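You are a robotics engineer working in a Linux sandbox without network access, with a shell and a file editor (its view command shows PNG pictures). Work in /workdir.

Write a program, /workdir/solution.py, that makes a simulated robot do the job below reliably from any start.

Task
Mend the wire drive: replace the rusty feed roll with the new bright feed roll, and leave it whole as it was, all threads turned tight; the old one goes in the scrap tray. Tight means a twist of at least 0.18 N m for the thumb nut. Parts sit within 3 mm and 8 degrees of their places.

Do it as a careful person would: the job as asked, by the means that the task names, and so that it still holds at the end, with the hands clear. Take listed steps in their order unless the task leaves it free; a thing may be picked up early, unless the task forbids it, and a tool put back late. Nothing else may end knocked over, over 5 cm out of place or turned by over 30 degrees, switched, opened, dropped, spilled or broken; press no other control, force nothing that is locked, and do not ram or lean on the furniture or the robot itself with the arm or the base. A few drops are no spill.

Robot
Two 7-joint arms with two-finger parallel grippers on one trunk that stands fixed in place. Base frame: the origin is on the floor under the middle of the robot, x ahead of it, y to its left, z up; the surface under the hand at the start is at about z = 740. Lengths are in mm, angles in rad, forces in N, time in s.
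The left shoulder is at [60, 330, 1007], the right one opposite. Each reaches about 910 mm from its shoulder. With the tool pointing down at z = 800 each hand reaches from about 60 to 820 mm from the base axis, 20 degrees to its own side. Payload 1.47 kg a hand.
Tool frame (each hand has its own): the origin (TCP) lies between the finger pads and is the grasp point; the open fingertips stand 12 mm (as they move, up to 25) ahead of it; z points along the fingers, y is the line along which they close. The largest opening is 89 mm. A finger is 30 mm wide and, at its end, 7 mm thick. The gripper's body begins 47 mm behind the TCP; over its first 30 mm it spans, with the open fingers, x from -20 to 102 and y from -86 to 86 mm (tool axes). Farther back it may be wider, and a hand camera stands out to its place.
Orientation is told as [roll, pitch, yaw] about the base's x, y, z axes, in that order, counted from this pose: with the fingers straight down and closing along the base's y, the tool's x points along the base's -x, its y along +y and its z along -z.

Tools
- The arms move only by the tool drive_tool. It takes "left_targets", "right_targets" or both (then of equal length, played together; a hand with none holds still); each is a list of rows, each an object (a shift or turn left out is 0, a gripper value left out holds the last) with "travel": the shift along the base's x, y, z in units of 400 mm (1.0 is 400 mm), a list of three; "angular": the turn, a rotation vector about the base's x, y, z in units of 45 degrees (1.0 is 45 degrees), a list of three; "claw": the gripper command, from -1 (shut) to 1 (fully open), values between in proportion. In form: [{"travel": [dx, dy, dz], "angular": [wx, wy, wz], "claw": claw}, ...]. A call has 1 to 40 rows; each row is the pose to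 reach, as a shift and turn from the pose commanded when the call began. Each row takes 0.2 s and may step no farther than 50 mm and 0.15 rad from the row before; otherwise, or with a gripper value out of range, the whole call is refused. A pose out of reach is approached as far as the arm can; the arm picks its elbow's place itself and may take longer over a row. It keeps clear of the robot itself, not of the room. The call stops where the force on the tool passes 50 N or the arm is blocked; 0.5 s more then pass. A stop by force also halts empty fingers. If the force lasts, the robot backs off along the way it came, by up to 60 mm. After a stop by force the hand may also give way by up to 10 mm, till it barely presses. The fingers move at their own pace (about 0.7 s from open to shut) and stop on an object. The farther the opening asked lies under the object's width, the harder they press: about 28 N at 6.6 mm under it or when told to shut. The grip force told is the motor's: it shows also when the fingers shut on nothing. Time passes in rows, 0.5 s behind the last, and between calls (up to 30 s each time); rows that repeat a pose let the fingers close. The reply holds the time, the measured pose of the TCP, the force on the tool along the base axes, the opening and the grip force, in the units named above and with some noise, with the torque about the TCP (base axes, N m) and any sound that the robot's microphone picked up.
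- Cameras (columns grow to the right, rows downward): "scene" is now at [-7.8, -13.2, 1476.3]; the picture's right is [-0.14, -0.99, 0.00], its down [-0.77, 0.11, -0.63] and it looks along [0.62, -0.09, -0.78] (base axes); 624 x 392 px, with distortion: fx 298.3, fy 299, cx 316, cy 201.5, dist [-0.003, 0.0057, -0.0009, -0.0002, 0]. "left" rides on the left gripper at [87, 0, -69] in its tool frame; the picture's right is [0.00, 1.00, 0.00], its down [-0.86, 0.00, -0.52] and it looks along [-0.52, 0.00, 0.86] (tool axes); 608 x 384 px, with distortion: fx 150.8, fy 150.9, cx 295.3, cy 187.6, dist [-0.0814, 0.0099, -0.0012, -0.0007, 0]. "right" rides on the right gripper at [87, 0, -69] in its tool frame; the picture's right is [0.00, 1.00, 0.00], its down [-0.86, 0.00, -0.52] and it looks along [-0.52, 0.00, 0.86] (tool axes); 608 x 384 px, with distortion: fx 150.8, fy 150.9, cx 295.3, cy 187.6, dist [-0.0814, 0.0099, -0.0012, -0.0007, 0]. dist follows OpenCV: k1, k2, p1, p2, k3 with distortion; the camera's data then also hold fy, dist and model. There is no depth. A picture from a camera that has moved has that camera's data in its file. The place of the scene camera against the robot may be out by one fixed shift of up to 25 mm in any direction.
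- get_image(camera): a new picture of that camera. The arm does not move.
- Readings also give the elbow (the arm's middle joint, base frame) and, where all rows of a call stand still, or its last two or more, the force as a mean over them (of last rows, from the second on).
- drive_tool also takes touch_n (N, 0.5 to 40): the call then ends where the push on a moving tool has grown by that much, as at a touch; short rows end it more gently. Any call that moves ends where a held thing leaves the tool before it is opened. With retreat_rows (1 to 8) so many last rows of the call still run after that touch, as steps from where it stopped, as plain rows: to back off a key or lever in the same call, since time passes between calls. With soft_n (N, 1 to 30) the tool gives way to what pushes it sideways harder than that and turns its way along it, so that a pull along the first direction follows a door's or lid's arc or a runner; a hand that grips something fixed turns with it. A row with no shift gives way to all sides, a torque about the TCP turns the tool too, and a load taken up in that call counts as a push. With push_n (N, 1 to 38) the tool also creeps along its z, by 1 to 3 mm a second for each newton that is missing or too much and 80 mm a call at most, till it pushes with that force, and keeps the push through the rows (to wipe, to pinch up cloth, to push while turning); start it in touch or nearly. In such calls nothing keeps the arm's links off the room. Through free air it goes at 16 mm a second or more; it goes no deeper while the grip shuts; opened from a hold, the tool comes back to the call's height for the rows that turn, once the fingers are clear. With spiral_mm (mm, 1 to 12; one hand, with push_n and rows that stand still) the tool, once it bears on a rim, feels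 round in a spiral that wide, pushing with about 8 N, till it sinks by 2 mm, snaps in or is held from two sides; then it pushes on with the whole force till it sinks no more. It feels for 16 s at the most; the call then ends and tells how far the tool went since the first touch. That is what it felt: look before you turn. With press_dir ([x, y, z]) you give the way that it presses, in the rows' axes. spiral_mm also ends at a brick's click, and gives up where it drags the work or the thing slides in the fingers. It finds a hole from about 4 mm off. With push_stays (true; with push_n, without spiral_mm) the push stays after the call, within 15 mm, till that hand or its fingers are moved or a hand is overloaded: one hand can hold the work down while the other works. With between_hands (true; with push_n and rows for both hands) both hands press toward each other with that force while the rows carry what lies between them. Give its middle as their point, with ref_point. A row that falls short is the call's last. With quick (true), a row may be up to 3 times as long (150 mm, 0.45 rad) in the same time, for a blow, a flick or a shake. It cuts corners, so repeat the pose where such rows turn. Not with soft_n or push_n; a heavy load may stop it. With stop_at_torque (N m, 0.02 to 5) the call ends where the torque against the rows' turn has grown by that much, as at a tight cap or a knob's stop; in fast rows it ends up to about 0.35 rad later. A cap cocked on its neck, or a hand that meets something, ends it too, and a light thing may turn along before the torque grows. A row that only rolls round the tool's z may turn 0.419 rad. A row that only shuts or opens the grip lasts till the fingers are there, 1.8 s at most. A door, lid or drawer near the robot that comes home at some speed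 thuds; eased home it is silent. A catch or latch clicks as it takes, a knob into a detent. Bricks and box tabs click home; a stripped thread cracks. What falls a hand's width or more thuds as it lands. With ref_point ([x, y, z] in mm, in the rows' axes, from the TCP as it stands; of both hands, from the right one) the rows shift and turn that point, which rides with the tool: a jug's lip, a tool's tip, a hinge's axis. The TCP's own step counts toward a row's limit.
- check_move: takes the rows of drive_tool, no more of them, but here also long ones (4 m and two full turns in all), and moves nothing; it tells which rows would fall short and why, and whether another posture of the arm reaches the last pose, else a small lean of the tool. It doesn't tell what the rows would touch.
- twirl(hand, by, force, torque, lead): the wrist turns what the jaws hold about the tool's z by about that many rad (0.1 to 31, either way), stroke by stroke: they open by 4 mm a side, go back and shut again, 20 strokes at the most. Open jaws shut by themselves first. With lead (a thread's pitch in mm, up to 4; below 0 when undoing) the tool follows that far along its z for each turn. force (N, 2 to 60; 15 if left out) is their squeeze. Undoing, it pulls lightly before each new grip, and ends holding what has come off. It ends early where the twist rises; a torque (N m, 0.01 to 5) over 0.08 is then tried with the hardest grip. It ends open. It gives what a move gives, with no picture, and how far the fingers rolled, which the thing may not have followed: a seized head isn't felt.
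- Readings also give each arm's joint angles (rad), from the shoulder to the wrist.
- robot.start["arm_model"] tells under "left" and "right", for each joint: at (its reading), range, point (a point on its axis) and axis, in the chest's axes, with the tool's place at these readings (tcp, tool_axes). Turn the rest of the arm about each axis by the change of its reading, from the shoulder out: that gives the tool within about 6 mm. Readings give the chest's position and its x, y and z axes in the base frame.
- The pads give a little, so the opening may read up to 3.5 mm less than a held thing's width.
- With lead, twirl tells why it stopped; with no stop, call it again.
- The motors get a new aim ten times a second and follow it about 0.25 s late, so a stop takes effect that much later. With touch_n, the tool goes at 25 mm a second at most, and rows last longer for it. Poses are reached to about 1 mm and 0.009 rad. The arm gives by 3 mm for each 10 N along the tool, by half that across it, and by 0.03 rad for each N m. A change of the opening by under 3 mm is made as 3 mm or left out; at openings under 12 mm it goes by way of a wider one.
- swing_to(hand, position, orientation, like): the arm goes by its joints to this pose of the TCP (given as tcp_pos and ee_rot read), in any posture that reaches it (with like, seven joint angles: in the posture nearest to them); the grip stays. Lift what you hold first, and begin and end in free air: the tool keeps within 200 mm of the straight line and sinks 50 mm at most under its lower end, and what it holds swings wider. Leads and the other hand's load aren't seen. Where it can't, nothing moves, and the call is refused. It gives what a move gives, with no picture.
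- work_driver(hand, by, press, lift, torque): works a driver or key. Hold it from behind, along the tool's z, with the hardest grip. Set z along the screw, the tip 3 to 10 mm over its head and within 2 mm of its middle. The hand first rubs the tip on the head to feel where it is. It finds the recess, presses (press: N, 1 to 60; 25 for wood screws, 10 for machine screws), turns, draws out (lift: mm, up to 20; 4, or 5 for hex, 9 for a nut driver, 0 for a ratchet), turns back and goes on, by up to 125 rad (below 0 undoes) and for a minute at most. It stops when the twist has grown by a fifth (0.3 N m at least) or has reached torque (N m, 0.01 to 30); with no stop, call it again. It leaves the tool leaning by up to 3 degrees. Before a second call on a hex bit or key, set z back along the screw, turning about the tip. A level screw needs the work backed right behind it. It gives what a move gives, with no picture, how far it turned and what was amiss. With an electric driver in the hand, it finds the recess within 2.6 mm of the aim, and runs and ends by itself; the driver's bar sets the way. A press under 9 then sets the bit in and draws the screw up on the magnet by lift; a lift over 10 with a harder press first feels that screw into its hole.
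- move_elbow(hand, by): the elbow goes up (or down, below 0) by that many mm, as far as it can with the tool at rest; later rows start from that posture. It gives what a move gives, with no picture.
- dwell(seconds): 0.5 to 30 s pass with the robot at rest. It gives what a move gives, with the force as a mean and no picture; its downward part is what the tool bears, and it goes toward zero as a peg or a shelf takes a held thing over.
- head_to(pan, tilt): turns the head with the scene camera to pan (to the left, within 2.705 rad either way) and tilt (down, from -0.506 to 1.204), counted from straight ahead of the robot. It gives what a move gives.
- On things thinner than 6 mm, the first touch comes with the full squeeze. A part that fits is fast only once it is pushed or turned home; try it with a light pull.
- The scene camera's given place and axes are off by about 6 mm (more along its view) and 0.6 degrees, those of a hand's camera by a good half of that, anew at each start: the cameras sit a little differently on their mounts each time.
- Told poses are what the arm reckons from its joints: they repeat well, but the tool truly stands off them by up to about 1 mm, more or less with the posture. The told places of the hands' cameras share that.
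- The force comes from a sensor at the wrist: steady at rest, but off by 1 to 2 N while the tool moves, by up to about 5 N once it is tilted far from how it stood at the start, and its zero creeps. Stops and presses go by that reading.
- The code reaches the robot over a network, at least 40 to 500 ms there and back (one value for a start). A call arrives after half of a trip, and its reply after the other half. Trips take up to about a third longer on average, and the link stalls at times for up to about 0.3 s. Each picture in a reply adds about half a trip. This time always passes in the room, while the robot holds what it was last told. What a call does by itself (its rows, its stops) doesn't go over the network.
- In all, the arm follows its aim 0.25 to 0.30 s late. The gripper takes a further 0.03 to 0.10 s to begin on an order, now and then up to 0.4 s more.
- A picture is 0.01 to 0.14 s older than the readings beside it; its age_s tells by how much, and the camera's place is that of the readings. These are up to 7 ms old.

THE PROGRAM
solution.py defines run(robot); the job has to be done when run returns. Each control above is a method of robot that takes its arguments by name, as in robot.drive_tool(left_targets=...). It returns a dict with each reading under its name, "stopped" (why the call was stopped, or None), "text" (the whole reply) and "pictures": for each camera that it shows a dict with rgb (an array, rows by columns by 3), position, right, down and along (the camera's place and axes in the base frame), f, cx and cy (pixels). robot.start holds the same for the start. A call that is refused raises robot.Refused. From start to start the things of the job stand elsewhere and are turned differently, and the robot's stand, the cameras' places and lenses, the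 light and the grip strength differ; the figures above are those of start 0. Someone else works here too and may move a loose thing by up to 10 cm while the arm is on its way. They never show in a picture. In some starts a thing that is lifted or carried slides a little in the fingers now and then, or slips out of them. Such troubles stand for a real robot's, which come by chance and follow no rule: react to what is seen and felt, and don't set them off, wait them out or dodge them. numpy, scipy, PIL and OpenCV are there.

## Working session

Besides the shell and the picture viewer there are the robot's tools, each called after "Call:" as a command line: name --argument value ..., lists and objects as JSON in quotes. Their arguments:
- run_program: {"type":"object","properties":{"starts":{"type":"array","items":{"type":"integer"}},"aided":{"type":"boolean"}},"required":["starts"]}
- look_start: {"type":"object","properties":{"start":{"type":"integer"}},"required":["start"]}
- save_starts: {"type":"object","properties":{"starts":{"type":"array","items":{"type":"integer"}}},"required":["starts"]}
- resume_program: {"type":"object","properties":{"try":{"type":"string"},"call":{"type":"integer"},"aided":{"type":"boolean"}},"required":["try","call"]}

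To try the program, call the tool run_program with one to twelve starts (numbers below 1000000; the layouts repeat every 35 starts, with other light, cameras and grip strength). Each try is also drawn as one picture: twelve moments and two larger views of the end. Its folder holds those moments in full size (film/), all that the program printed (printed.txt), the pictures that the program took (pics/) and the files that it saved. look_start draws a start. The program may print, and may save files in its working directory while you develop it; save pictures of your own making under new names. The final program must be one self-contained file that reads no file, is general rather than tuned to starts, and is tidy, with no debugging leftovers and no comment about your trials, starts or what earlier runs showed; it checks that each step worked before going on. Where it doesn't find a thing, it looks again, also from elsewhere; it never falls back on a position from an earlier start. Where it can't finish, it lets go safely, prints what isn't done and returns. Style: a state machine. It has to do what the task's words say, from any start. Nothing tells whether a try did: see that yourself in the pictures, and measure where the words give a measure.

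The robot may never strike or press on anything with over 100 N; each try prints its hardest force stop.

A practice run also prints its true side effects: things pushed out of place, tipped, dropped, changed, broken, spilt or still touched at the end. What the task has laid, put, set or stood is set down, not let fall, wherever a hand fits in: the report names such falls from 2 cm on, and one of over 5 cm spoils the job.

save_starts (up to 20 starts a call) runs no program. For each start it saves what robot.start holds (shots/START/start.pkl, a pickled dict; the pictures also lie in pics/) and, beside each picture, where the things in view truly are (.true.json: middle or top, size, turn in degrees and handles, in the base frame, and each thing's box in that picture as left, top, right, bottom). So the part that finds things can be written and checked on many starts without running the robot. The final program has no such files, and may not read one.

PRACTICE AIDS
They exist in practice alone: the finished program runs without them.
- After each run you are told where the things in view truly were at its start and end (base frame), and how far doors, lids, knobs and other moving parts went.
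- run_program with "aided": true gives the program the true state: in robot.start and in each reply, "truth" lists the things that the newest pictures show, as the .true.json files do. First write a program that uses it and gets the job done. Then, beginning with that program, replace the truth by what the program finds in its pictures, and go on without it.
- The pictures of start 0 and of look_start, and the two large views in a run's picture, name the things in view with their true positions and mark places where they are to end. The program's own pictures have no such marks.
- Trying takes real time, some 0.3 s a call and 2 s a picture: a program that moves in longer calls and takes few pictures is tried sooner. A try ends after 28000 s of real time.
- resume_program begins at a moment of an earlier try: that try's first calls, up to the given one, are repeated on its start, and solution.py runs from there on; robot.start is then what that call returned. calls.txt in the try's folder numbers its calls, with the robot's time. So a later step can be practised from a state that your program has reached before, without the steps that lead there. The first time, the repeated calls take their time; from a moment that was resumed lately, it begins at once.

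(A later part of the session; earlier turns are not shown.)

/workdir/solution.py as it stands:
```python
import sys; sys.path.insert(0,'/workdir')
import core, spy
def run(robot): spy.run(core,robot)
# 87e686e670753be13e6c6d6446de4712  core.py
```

```bash
cd /workdir && ls -la . src runs | head -80 && cat build.sh && wc -l src/*.py && cat spy.py
```

```text
.:
total 160
drwxr-xr-x  9 agent agent  4096 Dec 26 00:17 .
drwxr-xr-x 22 root  root   4096 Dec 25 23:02 ..
drwxr-xr-x  2 agent agent  4096 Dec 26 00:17 __pycache__
-rwxr-xr-x  1 agent agent   379 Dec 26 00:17 build.sh
-rw-r--r--  1 agent agent 47099 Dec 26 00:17 core.py
-rw-r--r--  1 agent agent   176 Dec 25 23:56 fix0.npy
-rw-r--r--  1 agent agent  5330 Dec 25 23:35 lib.py
drwxr-xr-x  2 agent agent  4096 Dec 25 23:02 pics
drwxr-xr-x 25 agent agent  4096 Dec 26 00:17 runs
drwxr-xr-x 37 agent agent  4096 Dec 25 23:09 shots
-rw-r--r--  1 agent agent   873 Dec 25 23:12 show.py
-rw-r--r--  1 agent agent   139 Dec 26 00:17 solution.py
-rw-r--r--  1 agent agent  3506 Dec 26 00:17 spy.py
drwxr-xr-x  2 agent agent  4096 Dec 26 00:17 src
drwxr-xr-x  3 agent agent  4096 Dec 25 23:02 start0
-rw-r--r--  1 agent agent  1029 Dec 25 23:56 t1.py
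-rw-r--r--  1 agent agent   653 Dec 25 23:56 t2.py
-rw-r--r--  1 agent agent   513 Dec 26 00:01 t3.py
-rw-r--r--  1 agent agent  2556 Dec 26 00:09 t4.py
-rw-r--r--  1 agent agent  1590 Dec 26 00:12 t5.py
-rw-r--r--  1 agent agent   926 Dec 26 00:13 t6.py
-rw-r--r--  1 agent agent   514 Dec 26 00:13 t7.py
-rw-r--r--  1 agent agent   853 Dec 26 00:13 t8.py
-rw-r--r--  1 agent agent  1493 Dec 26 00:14 t9.py
-rw-r--r--  1 agent agent   877 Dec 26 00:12 tv.py
drwxr-xr-x  2 agent agent  4096 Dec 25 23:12 v
-rw-r--r--  1 agent agent  5806 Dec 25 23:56 vis0.py

runs:
total 100
drwxr-xr-x 25 agent agent 4096 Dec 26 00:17 .
drwxr-xr-x  9 agent agent 4096 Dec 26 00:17 ..
drwxr-xr-x  4 agent agent 4096 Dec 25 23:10 003_start0
drwxr-xr-x  4 agent agent 4096 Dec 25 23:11 004_start0
drwxr-xr-x  4 agent agent 4096 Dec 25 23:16 005_start0
drwxr-xr-x  4 agent agent 4096 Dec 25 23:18 006_start0
drwxr-xr-x  4 agent agent 4096 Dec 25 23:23 007_start0
drwxr-xr-x  4 agent agent 4096 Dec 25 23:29 008_start0
drwxr-xr-x  4 agent agent 4096 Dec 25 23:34 009_start0
drwxr-xr-x  4 agent agent 4096 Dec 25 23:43 010_start0
drwxr-xr-x  4 agent agent 4096 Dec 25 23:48 011_start0
drwxr-xr-x  4 agent agent 4096 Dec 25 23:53 012_start0
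drwxr-xr-x  4 agent agent 4096 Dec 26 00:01 013_start12
drwxr-xr-x  4 agent agent 4096 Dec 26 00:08 014_start1
drwxr-xr-x  4 agent agent 4096 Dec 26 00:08 014_start10
drwxr-xr-x  4 agent agent 4096 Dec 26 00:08 014_start14
drwxr-xr-x  4 agent agent 4096 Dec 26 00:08 014_start19
drwxr-xr-x  4 agent agent 4096 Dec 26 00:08 014_start24
drwxr-xr-x  4 agent agent 4096 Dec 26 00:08 014_start25
drwxr-xr-x  4 agent agent 4096 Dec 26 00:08 014_start3
drwxr-xr-x  4 agent agent 4096 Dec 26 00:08 014_start33
drwxr-xr-x  4 agent agent 4096 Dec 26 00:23 015_start0
drwxr-xr-x  4 agent agent 4096 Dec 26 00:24 015_start12
drwxr-xr-x  4 agent agent 4096 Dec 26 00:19 015_start14
drwxr-xr-x  4 agent agent 4096 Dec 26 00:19 015_start3

src:
total 60
drwxr-xr-x 2 agent agent  4096 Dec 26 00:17 .
drwxr-xr-x 9 agent agent  4096 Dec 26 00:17 ..
-rw-r--r-- 1 agent agent 13252 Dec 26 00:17 a_vision.py
-rw-r--r-- 1 agent agent  3734 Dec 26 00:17 b_things.py
-rw-r--r-- 1 agent agent 10595 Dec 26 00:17 c_hand.py
-rw-r--r-- 1 agent agent 19518 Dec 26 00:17 d_job.py
#!/bin/bash
# build.sh dev|final
cd /workdir
cat src/a_vision.py src/b_things.py src/c_hand.py src/d_job.py > core.py
python3 -m py_compile core.py || exit 1
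if [ "$1" = final ]; then cp core.py solution.py; else
cat > solution.py <<'F'
import sys; sys.path.insert(0,'/workdir')
import core, spy
def run(robot): spy.run(core,robot)
F
echo "# $(md5sum core.py)" >> solution.py
fi
  279 src/a_vision.py
   86 src/b_things.py
  243 src/c_hand.py
  437 src/d_job.py
 1045 total
"""development wrapper: logs every call, keeps readings and truth of each picture"""
import pickle, numpy as np, time, traceback
STD=('clock','left_','right_','chest ','head pan')
np.set_printoptions(precision=2,suppress=True,linewidth=200)
class Spy:
    def __init__(s,robot):
        s.r=robot; s.start=robot.start; s.Refused=robot.Refused; s.n=0; s.shots=[]; s.last=robot.start; s.log=open('log.txt','w'); s.job=None
    def say(s,*a): print(*a,file=s.log,flush=True)
    def __getattr__(s,name):
        def f(**k):
            try: r=getattr(s.r,name)(**k)
            except s.Refused as e:
                s.say('REFUSED',name,e); raise
            s.n+=1
            if name=='get_image':
                h=k['camera']; H=[x for x in s.job.hands if x.name==h]
                s.shots.append(dict(n=s.n,cam=h,state=s.state,pic={a:b for a,b in r['pictures'][h].items() if a!='rgb'},truth=r.get('truth'),read={a:b for a,b in s.last.items() if a not in('pictures','truth')},
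                    mount=H[0].mount if H else None,offs=list(H[0].camera_offsets) if H else None,drive=s.job.drive,part=s.job.steps[0][0].name if s.job.steps else None))
                s.say(s.n,'PIC',h)
                if r.get('truth') and s.job.steps:
                    key=s.job.part.name.split()[-1]
                    s.say('     T',[(o['name'][:6],o.get('centre'),o['yaw'],o.get('tilt')) for o in r['truth'] if key in o['name']])
                return r
            if 'left_tcp_pos' in r: s.last=r
            h=k.get('hand') or ('left' if 'left_targets' in k else 'right'); rows=k.get(h+'_targets')
            what=name
            if rows:
                e=rows[-1]; what='%2dr d%s a%.2f%s'%(len(rows),np.round(np.array(e['travel'])*400,1),e['angular'][2]*np.pi/4,' c%.0f'%((e['claw']+1)*44.4) if 'claw' in e else '')
                what+=''.join(' %s=%s'%(a,b) for a,b in k.items() if 'targets' not in a)
            ex=[l for l in r['text'].split('\n') if not l.startswith(STD) and 'joints allow' not in l]
            ex=' | '.join(ex).replace('the force on the tool changed by as much as was asked; the commanded pose now lies on the row\'s line, as far along as the tool got','TOUCH')
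            if 'left_tcp_pos' in r: s.say(s.n,h[0].upper(),'t%.0f'%r['clock'],what,'->',r[h+'_tcp_pos'],r[h+'_ee_rot'],'F',r[h+'_wrist_force'],'Tz',r[h+'_ft_torque'][2],'w',r[h+'_width'],'j7 %.1f'%r[h+'_joint angles'][6],ex[:400])
            return r
        return f
def run(core,robot):
    spy=Spy(robot); job=core.Job(spy); spy.job=job
    def wrap(name):
        fn=getattr(job,name)
        def g():
            spy.state=name
            if name!='next': spy.say('##',name.upper(),job.steps[0][0].name if job.steps else '')
            try: out=fn()
            except core.Trouble as e:
                spy.say('!! TROUBLE',e); raise
            if name=='survey': spy.say('   drive',job.drive,'mount',job.hand.mount[:3],job.hand.mount[3:]*57.3,'new',job.parts[-1].pose,'rusty',job.parts[-1].home)
            if name=='find': spy.say('   pose',job.part.pose)
            if name=='pick': spy.say('   offset %.2f'%job.hand.load_offset)
            if name=='unscrew': spy.say('   felt',list(job.felt_axles.values()),'drive',job.drive)
            return out
        setattr(job,name,g)
    for st in core.State:
        if st.name!='END': wrap(st.name.lower())
    try: job.run()
    except Exception:
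        spy.say(traceback.format_exc()); raise
    finally: pickle.dump(spy.shots,open('shots.pkl','wb'))
```

```bash
cd /workdir && cat src/a_vision.py src/b_things.py
```

```text
"""Mend the wire drive: swap its rusty feed roll for the new one.

The guard, both thumb nuts, the bridge and one spacer come off and are laid on the table. The
rusty roll goes into the scrap tray, the new one onto its axle, and the rest goes back in reverse.
Lengths are in mm, angles in rad, forces in N. A pose in the plane is [x, y, yaw].
"""
from dataclasses import dataclass, field, replace
from enum import Enum, auto

import cv2
import numpy as np
from scipy.optimize import least_squares
from scipy.spatial.transform import Rotation

TABLE = 740.0
QUARTER = np.pi / 2


# ------------------------------------------------------------------------------------- geometry

def turned(points, angle):
    """Points of the plane, turned about the origin."""
    c, s = np.cos(angle), np.sin(angle)
    return np.asarray(points, float) @ np.array([[c, s], [-s, c]])


def wrapped(angle, period=2 * np.pi):
    return (angle + period / 2) % period - period / 2


def gap(a, b):
    """Level distance between two points or poses."""
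    return float(np.hypot(a[0] - b[0], a[1] - b[1]))


def grid(centre, half, step):
    """Points of the plane in a rectangle, as rows (x) by columns (y) by 2."""
    axes = [c + step * np.arange(-(h // step), h // step + 1) for c, h in zip(centre, half)]
    return np.stack(np.meshgrid(*axes, indexing='ij'), -1).astype(float)


def lifted(points, z):
    return np.concatenate([points, np.broadcast_to(z, points.shape[:-1])[..., None]], -1)


@dataclass(frozen=True)
class Box:
    """An upright box with rounded corners."""
    size_x: float
    size_y: float
    foot: float
    top: float
    radius: float = 0.0
    x: float = 0.0
    y: float = 0.0
    yaw: float = 0.0

    def at(self, pose, z=0.0):
        x, y = turned([self.x, self.y], pose[2]) + pose[:2]
        return replace(self, x=x, y=y, yaw=self.yaw + pose[2], foot=self.foot + z, top=self.top + z)

    def distance(self, points):
        """Level distance of points from the box's side, below 0 inside."""
        core = np.array([self.size_x, self.size_y]) / 2 - self.radius
        d = abs(turned(points[..., :2] - [self.x, self.y], -self.yaw)) - core
        return np.linalg.norm(np.maximum(d, 0), axis=-1) + np.minimum(d.max(-1), 0) - self.radius

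    def hides(self, eye, points):
        """Whether the box stands between the eye and each point."""
        start = np.append(turned(eye[:2] - [self.x, self.y], -self.yaw), eye[2])
        way = lifted(turned(points[..., :2] - eye[:2], -self.yaw), points[..., 2] - eye[2]) + 1e-9
        low = (np.array([-self.size_x / 2, -self.size_y / 2, self.foot]) - start) / way
        high = (np.array([self.size_x / 2, self.size_y / 2, self.top]) - start) / way
        enter, leave = np.minimum(low, high).max(-1), np.maximum(low, high).min(-1)
        return (enter < leave) & (enter < 1) & (leave > 0)

    def outline(self, step=1.5):
        """Points round the box's side, and the outward normal at each."""
        core = np.array([self.size_x, self.size_y]) / 2 - self.radius
        count = max(1, int(self.radius * QUARTER / step))
        angles = (np.arange(4 * count) + 0.5) * QUARTER / count
        normals = [np.c_[np.cos(angles), np.sin(angles)]]
        points = [np.sign(normals[0]) * core]
        for normal in np.array([[1, 0], [0, 1], [-1, 0], [0, -1]]):
            along = normal[::-1] * core
            count = int(2 * abs(along).max() / step)
            shares = (np.arange(count) + 0.5) * 2 / max(count, 1) - 1
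            points.append(normal * core + shares[:, None] * along)
            normals.append(np.tile(normal, (count, 1)))
        normals = np.vstack(normals)
        points = np.vstack(points) + self.radius * normals
        return turned(points, self.yaw) + [self.x, self.y], turned(normals, self.yaw)


def disc(diameter, foot, top):
    return Box(diameter, diameter, foot, top, diameter / 2)


# --------------------------------------------------------------------------------------- seeing

# Mean and spread of each colour's redness, blueness and log brightness, with the table as white.
COLOURS = {
    'green': ((-0.115, -0.01, -1.05), (0.05, 0.06, 0.6)),
    'orange': ((0.24, -0.11, -0.45), (0.07, 0.06, 0.6)),
    'red': ((0.38, 0.0, -0.8), (0.09, 0.06, 0.7)),
    'rust': ((0.15, -0.055, -0.75), (0.05, 0.04, 0.6)),
    'blue': ((-0.09, 0.22, -0.6), (0.07, 0.10, 0.7)),
    'brass': ((0.05, -0.14, -0.3), (0.05, 0.07, 0.7)),
    'black': ((0.0, 0.02, -1.45), (0.06, 0.06, 0.5)),
}
# Mixes of red, green and blue that are higher on a thing than round it, for finding its edge.
TINTS = {
    'green': (-1, 0, 0), 'orange': (1, -1, 0), 'rust': (1, -1, 0), 'blue': (-1, 0, 1),
    'brass': (0.5, 0.5, -1), 'black': (-0.33, -0.33, -0.33), 'steel': (-0.5, -0.5, 1),
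}


def finger_reach(width):
    """How far the fingertips stand ahead of the TCP at an opening."""
    return np.interp(width, [20, 37, 55, 70, 89], [25.2, 24.5, 22.2, 18.8, 12.1])


class View:
    """A picture with its camera; for a hand's camera also the hand that hides part of it."""

    def __init__(self, picture, hand=None):
        self.eye = np.array(picture['position'], float) - (hand.camera_offset if hand else 0)
        self.axes = np.array([picture['right'], picture['down'], picture['along']], float)
        self.focal = np.array([picture['f'], picture.get('fy', picture['f'])])
        self.middle = np.array([picture['cx'], picture['cy']])
        self.dist = picture.get('dist', np.zeros(5))
        self.mount = hand.mount if hand else np.zeros(6)
        self.tool = (hand.position, hand.rotation, hand.width) if hand else None
        self.rgb = picture['rgb'].astype(np.float32)
        table = lifted(grid((520, 0), (240, 400), 12), TABLE)
        samples = self.sample(self.rgb, table)[self.sees(table)]
        if len(samples) < 20:
            samples = self.rgb.reshape(-1, 3)
        light = samples.sum(1)
        self.rgb /= np.median(samples[light >= np.percentile(light, 40)], 0).clip(1)

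    def project(self, points):
        """Pixels of points; mount is the camera's shift and turn from its told place."""
        q = (points - self.eye) @ self.axes.T - self.mount[:3]
        q = q @ Rotation.from_rotvec(self.mount[3:]).as_matrix()
        x, y = (np.clip(q[..., i] / np.maximum(q[..., 2], 1), -3, 3) for i in (0, 1))
        k1, k2, p1, p2, k3 = self.dist
        r = x * x + y * y
        gain = 1 + r * (k1 + r * (k2 + r * k3))
        bent = [x * gain + 2 * p1 * x * y + p2 * (r + 2 * x * x),
                y * gain + 2 * p2 * x * y + p1 * (r + 2 * y * y)]
        return np.stack(bent, -1) * self.focal + self.middle

    def sample(self, image, points):
        pixels = self.project(points).astype(np.float32)
        return cv2.remap(image, pixels[..., 0], pixels[..., 1], cv2.INTER_LINEAR)

    def sees(self, points, screens=()):
        """Whether each point is in the picture, hidden neither by the hand nor by a screen."""
        q, pixels = (points - self.eye) @ self.axes.T, self.project(points)
        seen = (q[..., 2] > 20) & (np.hypot(q[..., 0], q[..., 1]) < 2 * q[..., 2])
        seen &= ((pixels > 8) & (pixels < np.array(self.rgb.shape[1::-1]) - 8)).all(-1)
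        for screen in screens:
            seen &= ~screen.hides(self.eye, points)
        if self.tool:
            position, rotation, width = self.tool
            eye, local = (self.eye - position) @ rotation, (points - position) @ rotation
            local[..., 1] = abs(local[..., 1])
            tip = finger_reach(width)
            for part in (Box(34, 18, -60, tip + 3, y=width / 2 + 7),
                         Box(36, 60, -60, tip - 35, y=width / 2 + 30), Box(44, 100, -90, -44)):
                seen &= ~part.hides(eye, local)
        return seen

    def channel(self, name, points):
        """How much the picture at a grid of points has of a colour, of 'steel' or of 'shade'."""
        rgb = self.sample(self.rgb, points)
        total = rgb.sum(-1) + 0.1
        red, blue = (rgb[..., 0] - rgb[..., 1]) / total, (rgb[..., 2] - rgb[..., 1]) / total
        light = np.log(total / 3.1)
        if name == 'shade':
            return -light
        if name == 'steel':
            return np.minimum(blue - abs(red + 0.012), 0.05) * 25
        mean, spread = np.float32(COLOURS[name])
        return np.exp(-0.5 * (((np.stack([red, blue, light], -1) - mean) / spread) ** 2).sum(-1))

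    def edges(self, tint, points, outward, reach):
        """Where the tint falls most steeply near each outline point: pixel, normal, found."""
        pixels = self.project(points)
        along = self.project(points + lifted(turned(outward, QUARTER), 0)) - pixels
        normals = turned(along, QUARTER) / np.linalg.norm(along, axis=1, keepdims=True).clip(1e-6)
        outside = self.project(points + lifted(outward, 0)) - pixels
        normals *= np.sign((outside * normals).sum(1, keepdims=True))
        steps = np.arange(-reach - 1.5, reach + 1.51, 0.25)
        line = (pixels[:, None] + steps[:, None] * normals[:, None]).astype(np.float32)
        image = cv2.GaussianBlur(self.rgb @ np.float32(TINTS[tint]), (0, 0), 0.6)
        profile = cv2.remap(image, line[..., 0], line[..., 1], cv2.INTER_CUBIC)
        fall = profile[:, :-6] - profile[:, 6:]
        best = fall[:, 1:-1].argmax(1) + 1
        before, peak, after = (fall[np.arange(len(best)), best + i] for i in (-1, 0, 1))
        shift = np.clip(0.5 * (before - after) / np.minimum(before - 2 * peak + after, -1e-9), -1, 1)
        found = (peak >= before) & (peak >= after) & (peak > 0.04)
        return pixels + (steps[best + 3] + 0.25 * shift)[:, None] * normals, normals, found


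@dataclass(frozen=True)
class Blob:
    """A patch that has more of a channel than a band round it, which begins a margin away."""
    channel: str
    patch: Box
    margin: float
    band: float
    contrast: float = 0.7


def detect(view, blobs, centre, half, z, yaws=(0.0,), screens=(), step=2.0):
    """Poses in a rectangle where all blobs show, standing at height z: (score, pose), best first."""
    extent = max(np.hypot(abs(b.patch.x) + b.patch.size_x / 2, abs(b.patch.y) + b.patch.size_y / 2)
                 + b.margin + b.band for b in blobs)
    places = grid(centre, np.add(half, extent), step)
    window = grid((0, 0), (extent, extent), step)
    layers = []
    for blob in blobs:
        points = lifted(places, z + blob.patch.top)
        seen = view.sees(points, screens).astype(np.float32)
        layers.append((view.channel(blob.channel, points) * seen, seen))
    scores = np.ones((len(yaws), *places.shape[:2]))
    for score, yaw in zip(scores, yaws):
        for blob, (values, seen) in zip(blobs, layers):
            away = blob.patch.at([0, 0, yaw]).distance(window)
            means = []
            for mask, needed in ((away <= 0, 0.7), (abs(away - blob.margin - blob.band / 2) <= blob.band / 2, 0.3)):
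                kernel = np.float32(mask / mask.sum())
                share = cv2.filter2D(seen, -1, kernel)
                means.append(cv2.filter2D(values, -1, kernel) / share.clip(needed))
                score *= share >= needed
            score *= np.clip((means[0] - means[1]) / blob.contrast, 0, 2) ** (1 / len(blobs))
    best = scores.max(0) * (abs(places - centre[:2]) <= half).all(-1)
    peaks = (best > 0.35) & (best >= cv2.dilate(best, np.ones((15, 15))))
    found = [(best[i, j], np.append(places[i, j], yaws[scores[:, i, j].argmax()]))
             for i, j in zip(*np.nonzero(peaks))]
    return sorted(found, key=lambda entry: -entry[0])


def fit(views, model, guess, spread, reaches=(4, 2, 1.5), screens=()):
    """Fit outlines to the views' edges. model(values) lists (tint, box) for each view.

    Returns the values, and the share of the outlines in view that has an edge on it.
    """
    values = guess = np.array(guess, float)

    def silhouette(view, box, near=None):
        points, outward = box.outline()
        if near is None:
            near = ((view.eye[:2] - points) * outward).sum(1) > 0
        return lifted(points, np.where(near, box.foot, box.top)), outward, near

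    def misfits(trial):
        outlines = model(trial)
        return np.concatenate([
            ((views[i].project(silhouette(views[i], outlines[i][j][1], near)[0]) - pixels) * normals).sum(1)[used]
            for i, j, near, pixels, normals, used in matches])

    def cost(trial, scale):
        off = misfits(trial) / scale
        return np.append(0.3 * np.sign(off) * np.sqrt(np.log1p(off ** 2)), (trial - guess) / spread)

    for reach in reaches:
        matches, in_view = [], 0
        for i, (view, outlines) in enumerate(zip(views, model(values))):
            for j, (tint, box) in enumerate(outlines):
                points, outward, near = silhouette(view, box)
                pixels, normals, found = view.edges(tint, points, outward, reach)
                seen = view.sees(points, [screen for screen in screens if screen.foot > box.top])
                matches.append((i, j, near, pixels, normals, found & seen))
                in_view += seen.sum()
        values = least_squares(cost, values, x_scale=spread, args=(max(0.3, reach / 6),)).x
    return values, (abs(misfits(values)) < 1).sum() / max(in_view, 1)


# --------------------------------------------------------------------------------------- things

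@dataclass(frozen=True)
class Kind:
    """A sort of part. Heights count from its own foot."""
    body: Box           # the room that it takes
    blobs: tuple        # what it is found by
    outlines: tuple     # (tint, box): what it is measured by
    width: float        # between the fingers
    opening: float      # of the fingers before the grasp
    hang: float         # height of the TCP while it is held
    seat: float         # height of its foot above the table when it is in place
    entry: float        # how much higher it first meets its axle or pins

    @property
    def round(self):
        return self.body.size_x == self.body.size_y


HANDLE = Box(15.3, 30.8, 31.5, 49, 2)
GUARD = Kind(Box(64, 192, 0, 50), (Blob('orange', Box(14, 30, 0, 42), 10, 10),),
             (('orange', HANDLE),), 16, 36, 58.5, 100, 15)
NUT = Kind(disc(27, 0, 15), (Blob('black', disc(26, 0, 10), 6, 8),),
           (('black', disc(26, 4, 15)),), 26.7, 39, 29, 105, 11)
BRIDGE = Kind(Box(24, 90, 0, 9, 12), (Blob('blue', Box(22, 88, 0, 6, 11), 5, 8),),
              (('blue', Box(24, 90, 0, 9, 12)),), 24, 40, 26.5, 96, 20)
SPACER = Kind(disc(20, 0, 12), (Blob('brass', disc(20, 0, 8), 6, 8, 0.5),),
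              (('brass', disc(20, 0, 12)),), 20, 36, 27, 84, 32)
RUSTY_ROLL = Kind(disc(37, 0, 14), (Blob('rust', disc(36, 0, 9), 7, 8),),
                  (('rust', disc(37, 0, 14)),), 37, 52, 27, 70, 46)
BRIGHT_ROLL = replace(
    RUSTY_ROLL, outlines=(('black', disc(11, 14, 14)),),
    blobs=(Blob('shade', disc(8, 0, 14), 4, 8, 0.8), Blob('steel', disc(34, 0, 14), 10, 10)))

TRAY = Box(100, 120, 0, 30, 10)
TRAY_BLOBS = (Blob('red', Box(90, 110, 0, 22, 10), 15, 15),)
TRAY_FLOOR = 4

# The drive, from the table's top midway between its axles; x points to its back.
AXLES = (33.0, -33.0)
GUARD_X = -8.0
PLATE = Box(153.5, 249, 0, 4.7, 2, x=22.8)
DECK = Box(146, 212, 46, 61, x=25)
DRIVE_BLOBS = (Blob('green', Box(18, 236, 0, 4, x=-42), 6, 14, 0.4),
               Blob('orange', Box(14, 30, 0, 142, x=GUARD_X), 10, 10))
DRIVE_BODY = (replace(PLATE, top=12), Box(160, 210, 0, 90, x=35), Box(40, 186, 0, 121))
LEAFLET = tuple(Box(300, 620, 0, top, x=front + 150) for front, top in ((100, 30), (122, 70), (150, 130), (195, 270)))


class Place(Enum):
    DRIVE = auto()
    TABLE = auto()
    TRAY = auto()
    HAND = auto()


@dataclass(eq=False)
class Part:
    name: str
    kind: Kind
    home: tuple                     # x, y on the drive
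    place: Place = Place.DRIVE
    pose: np.ndarray = field(default_factory=lambda: np.zeros(3))   # where it last lay on the table
    fast: bool = True               # whether it is known to be properly in place on the drive


def measure(view, kind, pose, z):
    """The exact pose of a part that stands at height z, and how well its outline fits."""
    def model(values):
        return [[(tint, box.at(values, z)) for tint, box in kind.outlines]]
    return fit([view], model, pose, np.array([5, 5, 1e-3 if kind.round else 0.2]))


def calibrate(views, drive):
    """The mount of the views' camera and the drive's pose, from its base plate and guard handle."""
    def model(values):
        for view in views:
            view.mount = values[3:]
        handle = replace(HANDLE, x=GUARD_X).at(values, TABLE + GUARD.seat)
        return [[('green', PLATE.at(values, TABLE)), ('orange', handle)]] * len(views)
    spread = np.array([10, 10, 0.1, 2.5, 2.5, 3, 0.003, 0.003, 0.003])
    values, quality = fit(views, model, np.append(drive, np.zeros(6)), spread, (9, 6, 3, 2, 1.5),
                          [DECK.at(drive, TABLE)])
    return values[:3], values[3:], quality
```

```bash
cd /workdir && cat src/c_hand.py
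```

```text
# --------------------------------------------------------------------------------------- moving

class Trouble(Exception):
    """A step did not work as it should."""


class Dropped(Trouble):
    """The part has left the fingers."""


class Link:
    """The robot, and its latest readings."""

    def __init__(self, robot):
        self.robot, self.readings = robot, robot.start

    def call(self, control, **arguments):
        try:
            reply = getattr(self.robot, control)(**arguments)
        except self.robot.Refused as refusal:
            raise Trouble(f'{control} was refused: {refusal}') from refusal
        if 'left_tcp_pos' in reply:
            self.readings = reply
        return reply

    def picture(self, camera):
        return self.call('get_image', camera=camera)['pictures'][camera]


def row(shift=(0, 0, 0), turn=0.0, opening=None, lean=(0, 0, 0)):
    """A row of drive_tool: a shift, a turn about the vertical after a small lean, an opening."""
    angular = np.array([0, 0, turn])
    if np.any(lean):
        angular = (Rotation.from_rotvec(angular) * Rotation.from_rotvec(lean)).as_rotvec()
    entry = {'travel': [float(v) / 400 for v in shift], 'angular': [float(v) / (np.pi / 4) for v in angular]}
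    if opening is not None:
        entry['claw'] = float(np.clip(opening / 44.4 - 1, -1, 1))
    return entry


def turning_rows(start, end, rise=(0.0, 0.0), step=0.41):
    """Rows that only roll the tool, from one angle to another, as it goes from one height to another."""
    shares = np.linspace(0, 1, int(np.ceil(abs(end - start) / step)) + 1)[1:]
    return [row((0, 0, np.interp(t, (0, 1), rise)), start + t * (end - start)) for t in shares]


def hand_boxes(opening):
    """The room that a hand takes, from its TCP, at a yaw of 0."""
    return (Box(32, opening + 28, -26, 300), Box(36, opening + 60, 8, 300), Box(44, opening + 90, 35, 300),
            Box(90, 56, 45, 300, x=-62), disc(120, 75, 300))


def clearance(boxes, obstacles):
    """The least level distance between boxes and those obstacles that reach up to them."""
    least = np.inf
    for box in boxes:
        points = box.outline(8)[0]
        for obstacle in obstacles:
            if obstacle.top > box.foot - 3:
                middle = np.array([obstacle.x, obstacle.y])
                least = min(least, obstacle.distance(points).min(), box.distance(middle))
    return least


class Hand:
    """One arm. Its tool always points down; aim and yaw are the pose that it was last told."""

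    STIFFNESS = 1.6         # N for each mm that the aim lies under the tool
    WRIST_RANGE = 2.75      # the last joint is used this far either way

    def __init__(self, link, name):
        self.link, self.name = link, name
        self.side = 1 if name == 'left' else -1
        self.shoulder = np.array([60.0, 330.0 * self.side])
        self.mount, self.camera_offsets = np.zeros(6), []
        self.aim, self.yaw = np.zeros(3), 0.0
        self.parked = False
        self.load = None            # the part in the fingers
        self.load_offset = 0.0      # of that part from the TCP, across the fingers

    def reading(self, key):
        return np.array(self.link.readings[f'{self.name}_{key}'], float)

    @property
    def position(self):
        return self.reading('tcp_pos')

    @property
    def rotation(self):
        return Rotation.from_euler('xyz', self.reading('ee_rot')).as_matrix() @ np.diag([-1.0, 1, -1])

    @property
    def width(self):
        return float(self.reading('width'))

    @property
    def push(self):
        """The upward force on the tool."""
        return self.reading('wrist_force')[2]

    @property
    def true_yaw(self):
        return self.yaw + wrapped(self.reading('ee_rot')[2] - self.yaw)

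    @property
    def camera_offset(self):
        """How far the camera's told place lies off, along the base axes."""
        return np.mean(self.camera_offsets, 0)

    def reach(self, z):
        """How far from the shoulder the tool can stand at a height."""
        return np.interp(z, [766, 874, 920, 940, 1080], [722, 708, 698, 692, 630])

    def spare_reach(self, point):
        return self.reach(TABLE + 100) - gap(point, self.shoulder)

    def can_turn_to(self, yaw, point):
        """Whether the wrist has that yaw in its range over a point."""
        bearing = np.arctan2(point[1] - self.shoulder[1], point[0] - self.shoulder[0])
        return 0.1 < self.side * (yaw - bearing) < 5.3

    def wrist_limits(self):
        """The least and the greatest yaw that the wrist allows where it is."""
        middle = self.yaw - self.side * self.reading('joint angles')[6]
        return middle - self.WRIST_RANGE, middle + self.WRIST_RANGE

    def look(self):
        picture = self.link.picture(self.name)
        self.camera_offsets.append(picture['position'] - (self.position + self.rotation @ [87, 0, -69]))
        return View(picture, self)

    def park(self):
        """Swing up and aside, out of the scene camera's and the other arm's way."""
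        if not self.parked:
            self.aim, self.yaw = np.array([330.0, 320.0 * self.side, 1080.0]), self.side * QUARTER
            self.link.call('swing_to', hand=self.name, position=list(self.aim), orientation=[0, 0, self.yaw],
                           like=[1.4, -0.6, -0.8, 2.1, -0.4, 1.55, -1.2])
            if np.linalg.norm(self.position - self.aim) > 10:
                self.aim, self.yaw = self.position, self.true_yaw
                raise Trouble(f'the {self.name} arm did not get to its rest')
            self.parked = True

    def drive(self, rows, shift=(0, 0, 0), turn=0.0, **options):
        """Play rows that end at that shift and turn. Returns whether the call was stopped."""
        self.parked = False
        stopped = self.link.call('drive_tool', **{f'{self.name}_targets': rows}, **options)['stopped']
        start, shift = self.aim, np.array(shift, float)
        if not stopped:
            self.aim, self.yaw = start + shift, self.yaw + turn
        else:
            half_way = self.yaw + turn / 2
            self.yaw = half_way + wrapped(self.true_yaw - half_way) if turn else self.yaw
            along = shift * np.dot(self.position - start, shift) / max(np.dot(shift, shift), 1e-6)
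            self.aim = start + along if np.linalg.norm(start + along - self.position) < 2 else self.position
        if self.load and self.width < self.load.kind.width - 5:
            raise Dropped(f'the {self.load.name} has left the fingers')
        if stopped and not options:
            raise Trouble(f'the {self.name} arm was stopped: {stopped}')
        return bool(stopped)

    def line(self, target, yaw=None, opening=None, step=45.0, rest=0, **options):
        """Move in a straight line. Returns whether the move was stopped."""
        shift, turn = target - self.aim, 0.0 if yaw is None else yaw - self.yaw
        count = int(min(40 - rest, np.ceil(max(np.linalg.norm(shift) / step, abs(turn) / 0.14, 1))))
        rows = [row(shift * i / count, turn * i / count, opening) for i in range(1, count + 1)]
        return self.drive(rows + rows[-1:] * rest, shift, turn, **options)

    def go(self, target, yaw=None, opening=None):
        """Move in a straight line through free air, and check that the tool got there."""
        target = np.array(target, float)
        for _ in range(3):
            self.line(target, yaw, opening, rest=1)
            if np.linalg.norm(self.position - target) < 2.5:
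                return
            self.aim = self.position
        raise Trouble(f'the {self.name} hand does not get to {target.round()}')

    def roll_to(self, yaw):
        turn = yaw - self.yaw
        if abs(turn) > 1e-3:
            rows = turning_rows(0, turn)
            self.drive(rows + rows[-1:], turn=turn)

    def travel(self, point, z, yaw, cruise, opening=None):
        """Rise to the cruising height, cross to a point, take a yaw there and come down to z."""
        def within_reach(place, height):
            share = min(1, self.reach(height) / gap(place, self.shoulder))
            return np.append(self.shoulder + share * (place[:2] - self.shoulder), height)

        point, cruise = np.array(point[:2], float), max(cruise, z)
        if gap(point, self.aim) > 15 or abs(yaw - self.yaw) > 0.15:
            if self.aim[2] < cruise - 3:
                self.go(within_reach(self.aim, cruise))
            above = within_reach(point, cruise)
            easy_turn = 0.14 * (2 + np.linalg.norm(above - self.aim) / 45)
            self.go(above, self.yaw + np.clip(yaw - self.yaw, -easy_turn, easy_turn), opening)
            self.roll_to(yaw)
        if np.linalg.norm(np.append(point, z) - self.aim) > 0.1 or abs(yaw - self.yaw) > 1e-3 or opening:
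            self.go(np.append(point, z), yaw, opening)

    def steady(self):
        """Take out what is left between the tool's pose and its aim."""
        for _ in range(2):
            shift = self.aim - self.position
            upright = Rotation.from_euler('z', self.yaw) * Rotation.from_euler('xyz', self.reading('ee_rot')).inv()
            if np.hypot(*shift[:2]) < 0.6 and abs(shift[2]) < 1 and upright.magnitude() < 0.008:
                return
            self.drive([row(0.8 * shift, lean=0.8 * upright.as_rotvec())] * 2)

    def feel_to(self, z, force):
        """Go slowly up or down to a height. Returns whether something met with that force stopped it."""
        return self.line(np.append(self.aim[:2], z), step=4, touch_n=force)

    def grip(self, opening):
        self.drive([row(opening=opening)])

    def grasp(self, part):
        self.grip(0)
        if abs(self.width - part.kind.width) > 3:
            width = self.width
            self.grip(part.kind.opening)
            raise Trouble(f'the fingers shut to {width} mm on the {part.name}')
        self.load, part.place = part, Place.HAND

    def release(self, place):
        part, self.load = self.load, None
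        part.place = place
        self.grip(part.kind.opening)

    def press(self, force, rows=None, turn=0.0, **options):
        """Push down with a force, standing still or through rows, then take the push off again."""
        idle = self.push
        self.drive(rows or [row()] * 3, turn=turn, push_n=force, **options)
        report = self.link.readings['text']
        for _ in range(4):
            self.aim = self.position
            if self.push - idle < 1.5:
                break
            self.line(self.aim + [0, 0, (self.push - idle) / self.STIFFNESS], rest=2)
        self.aim = self.position
        return report
```

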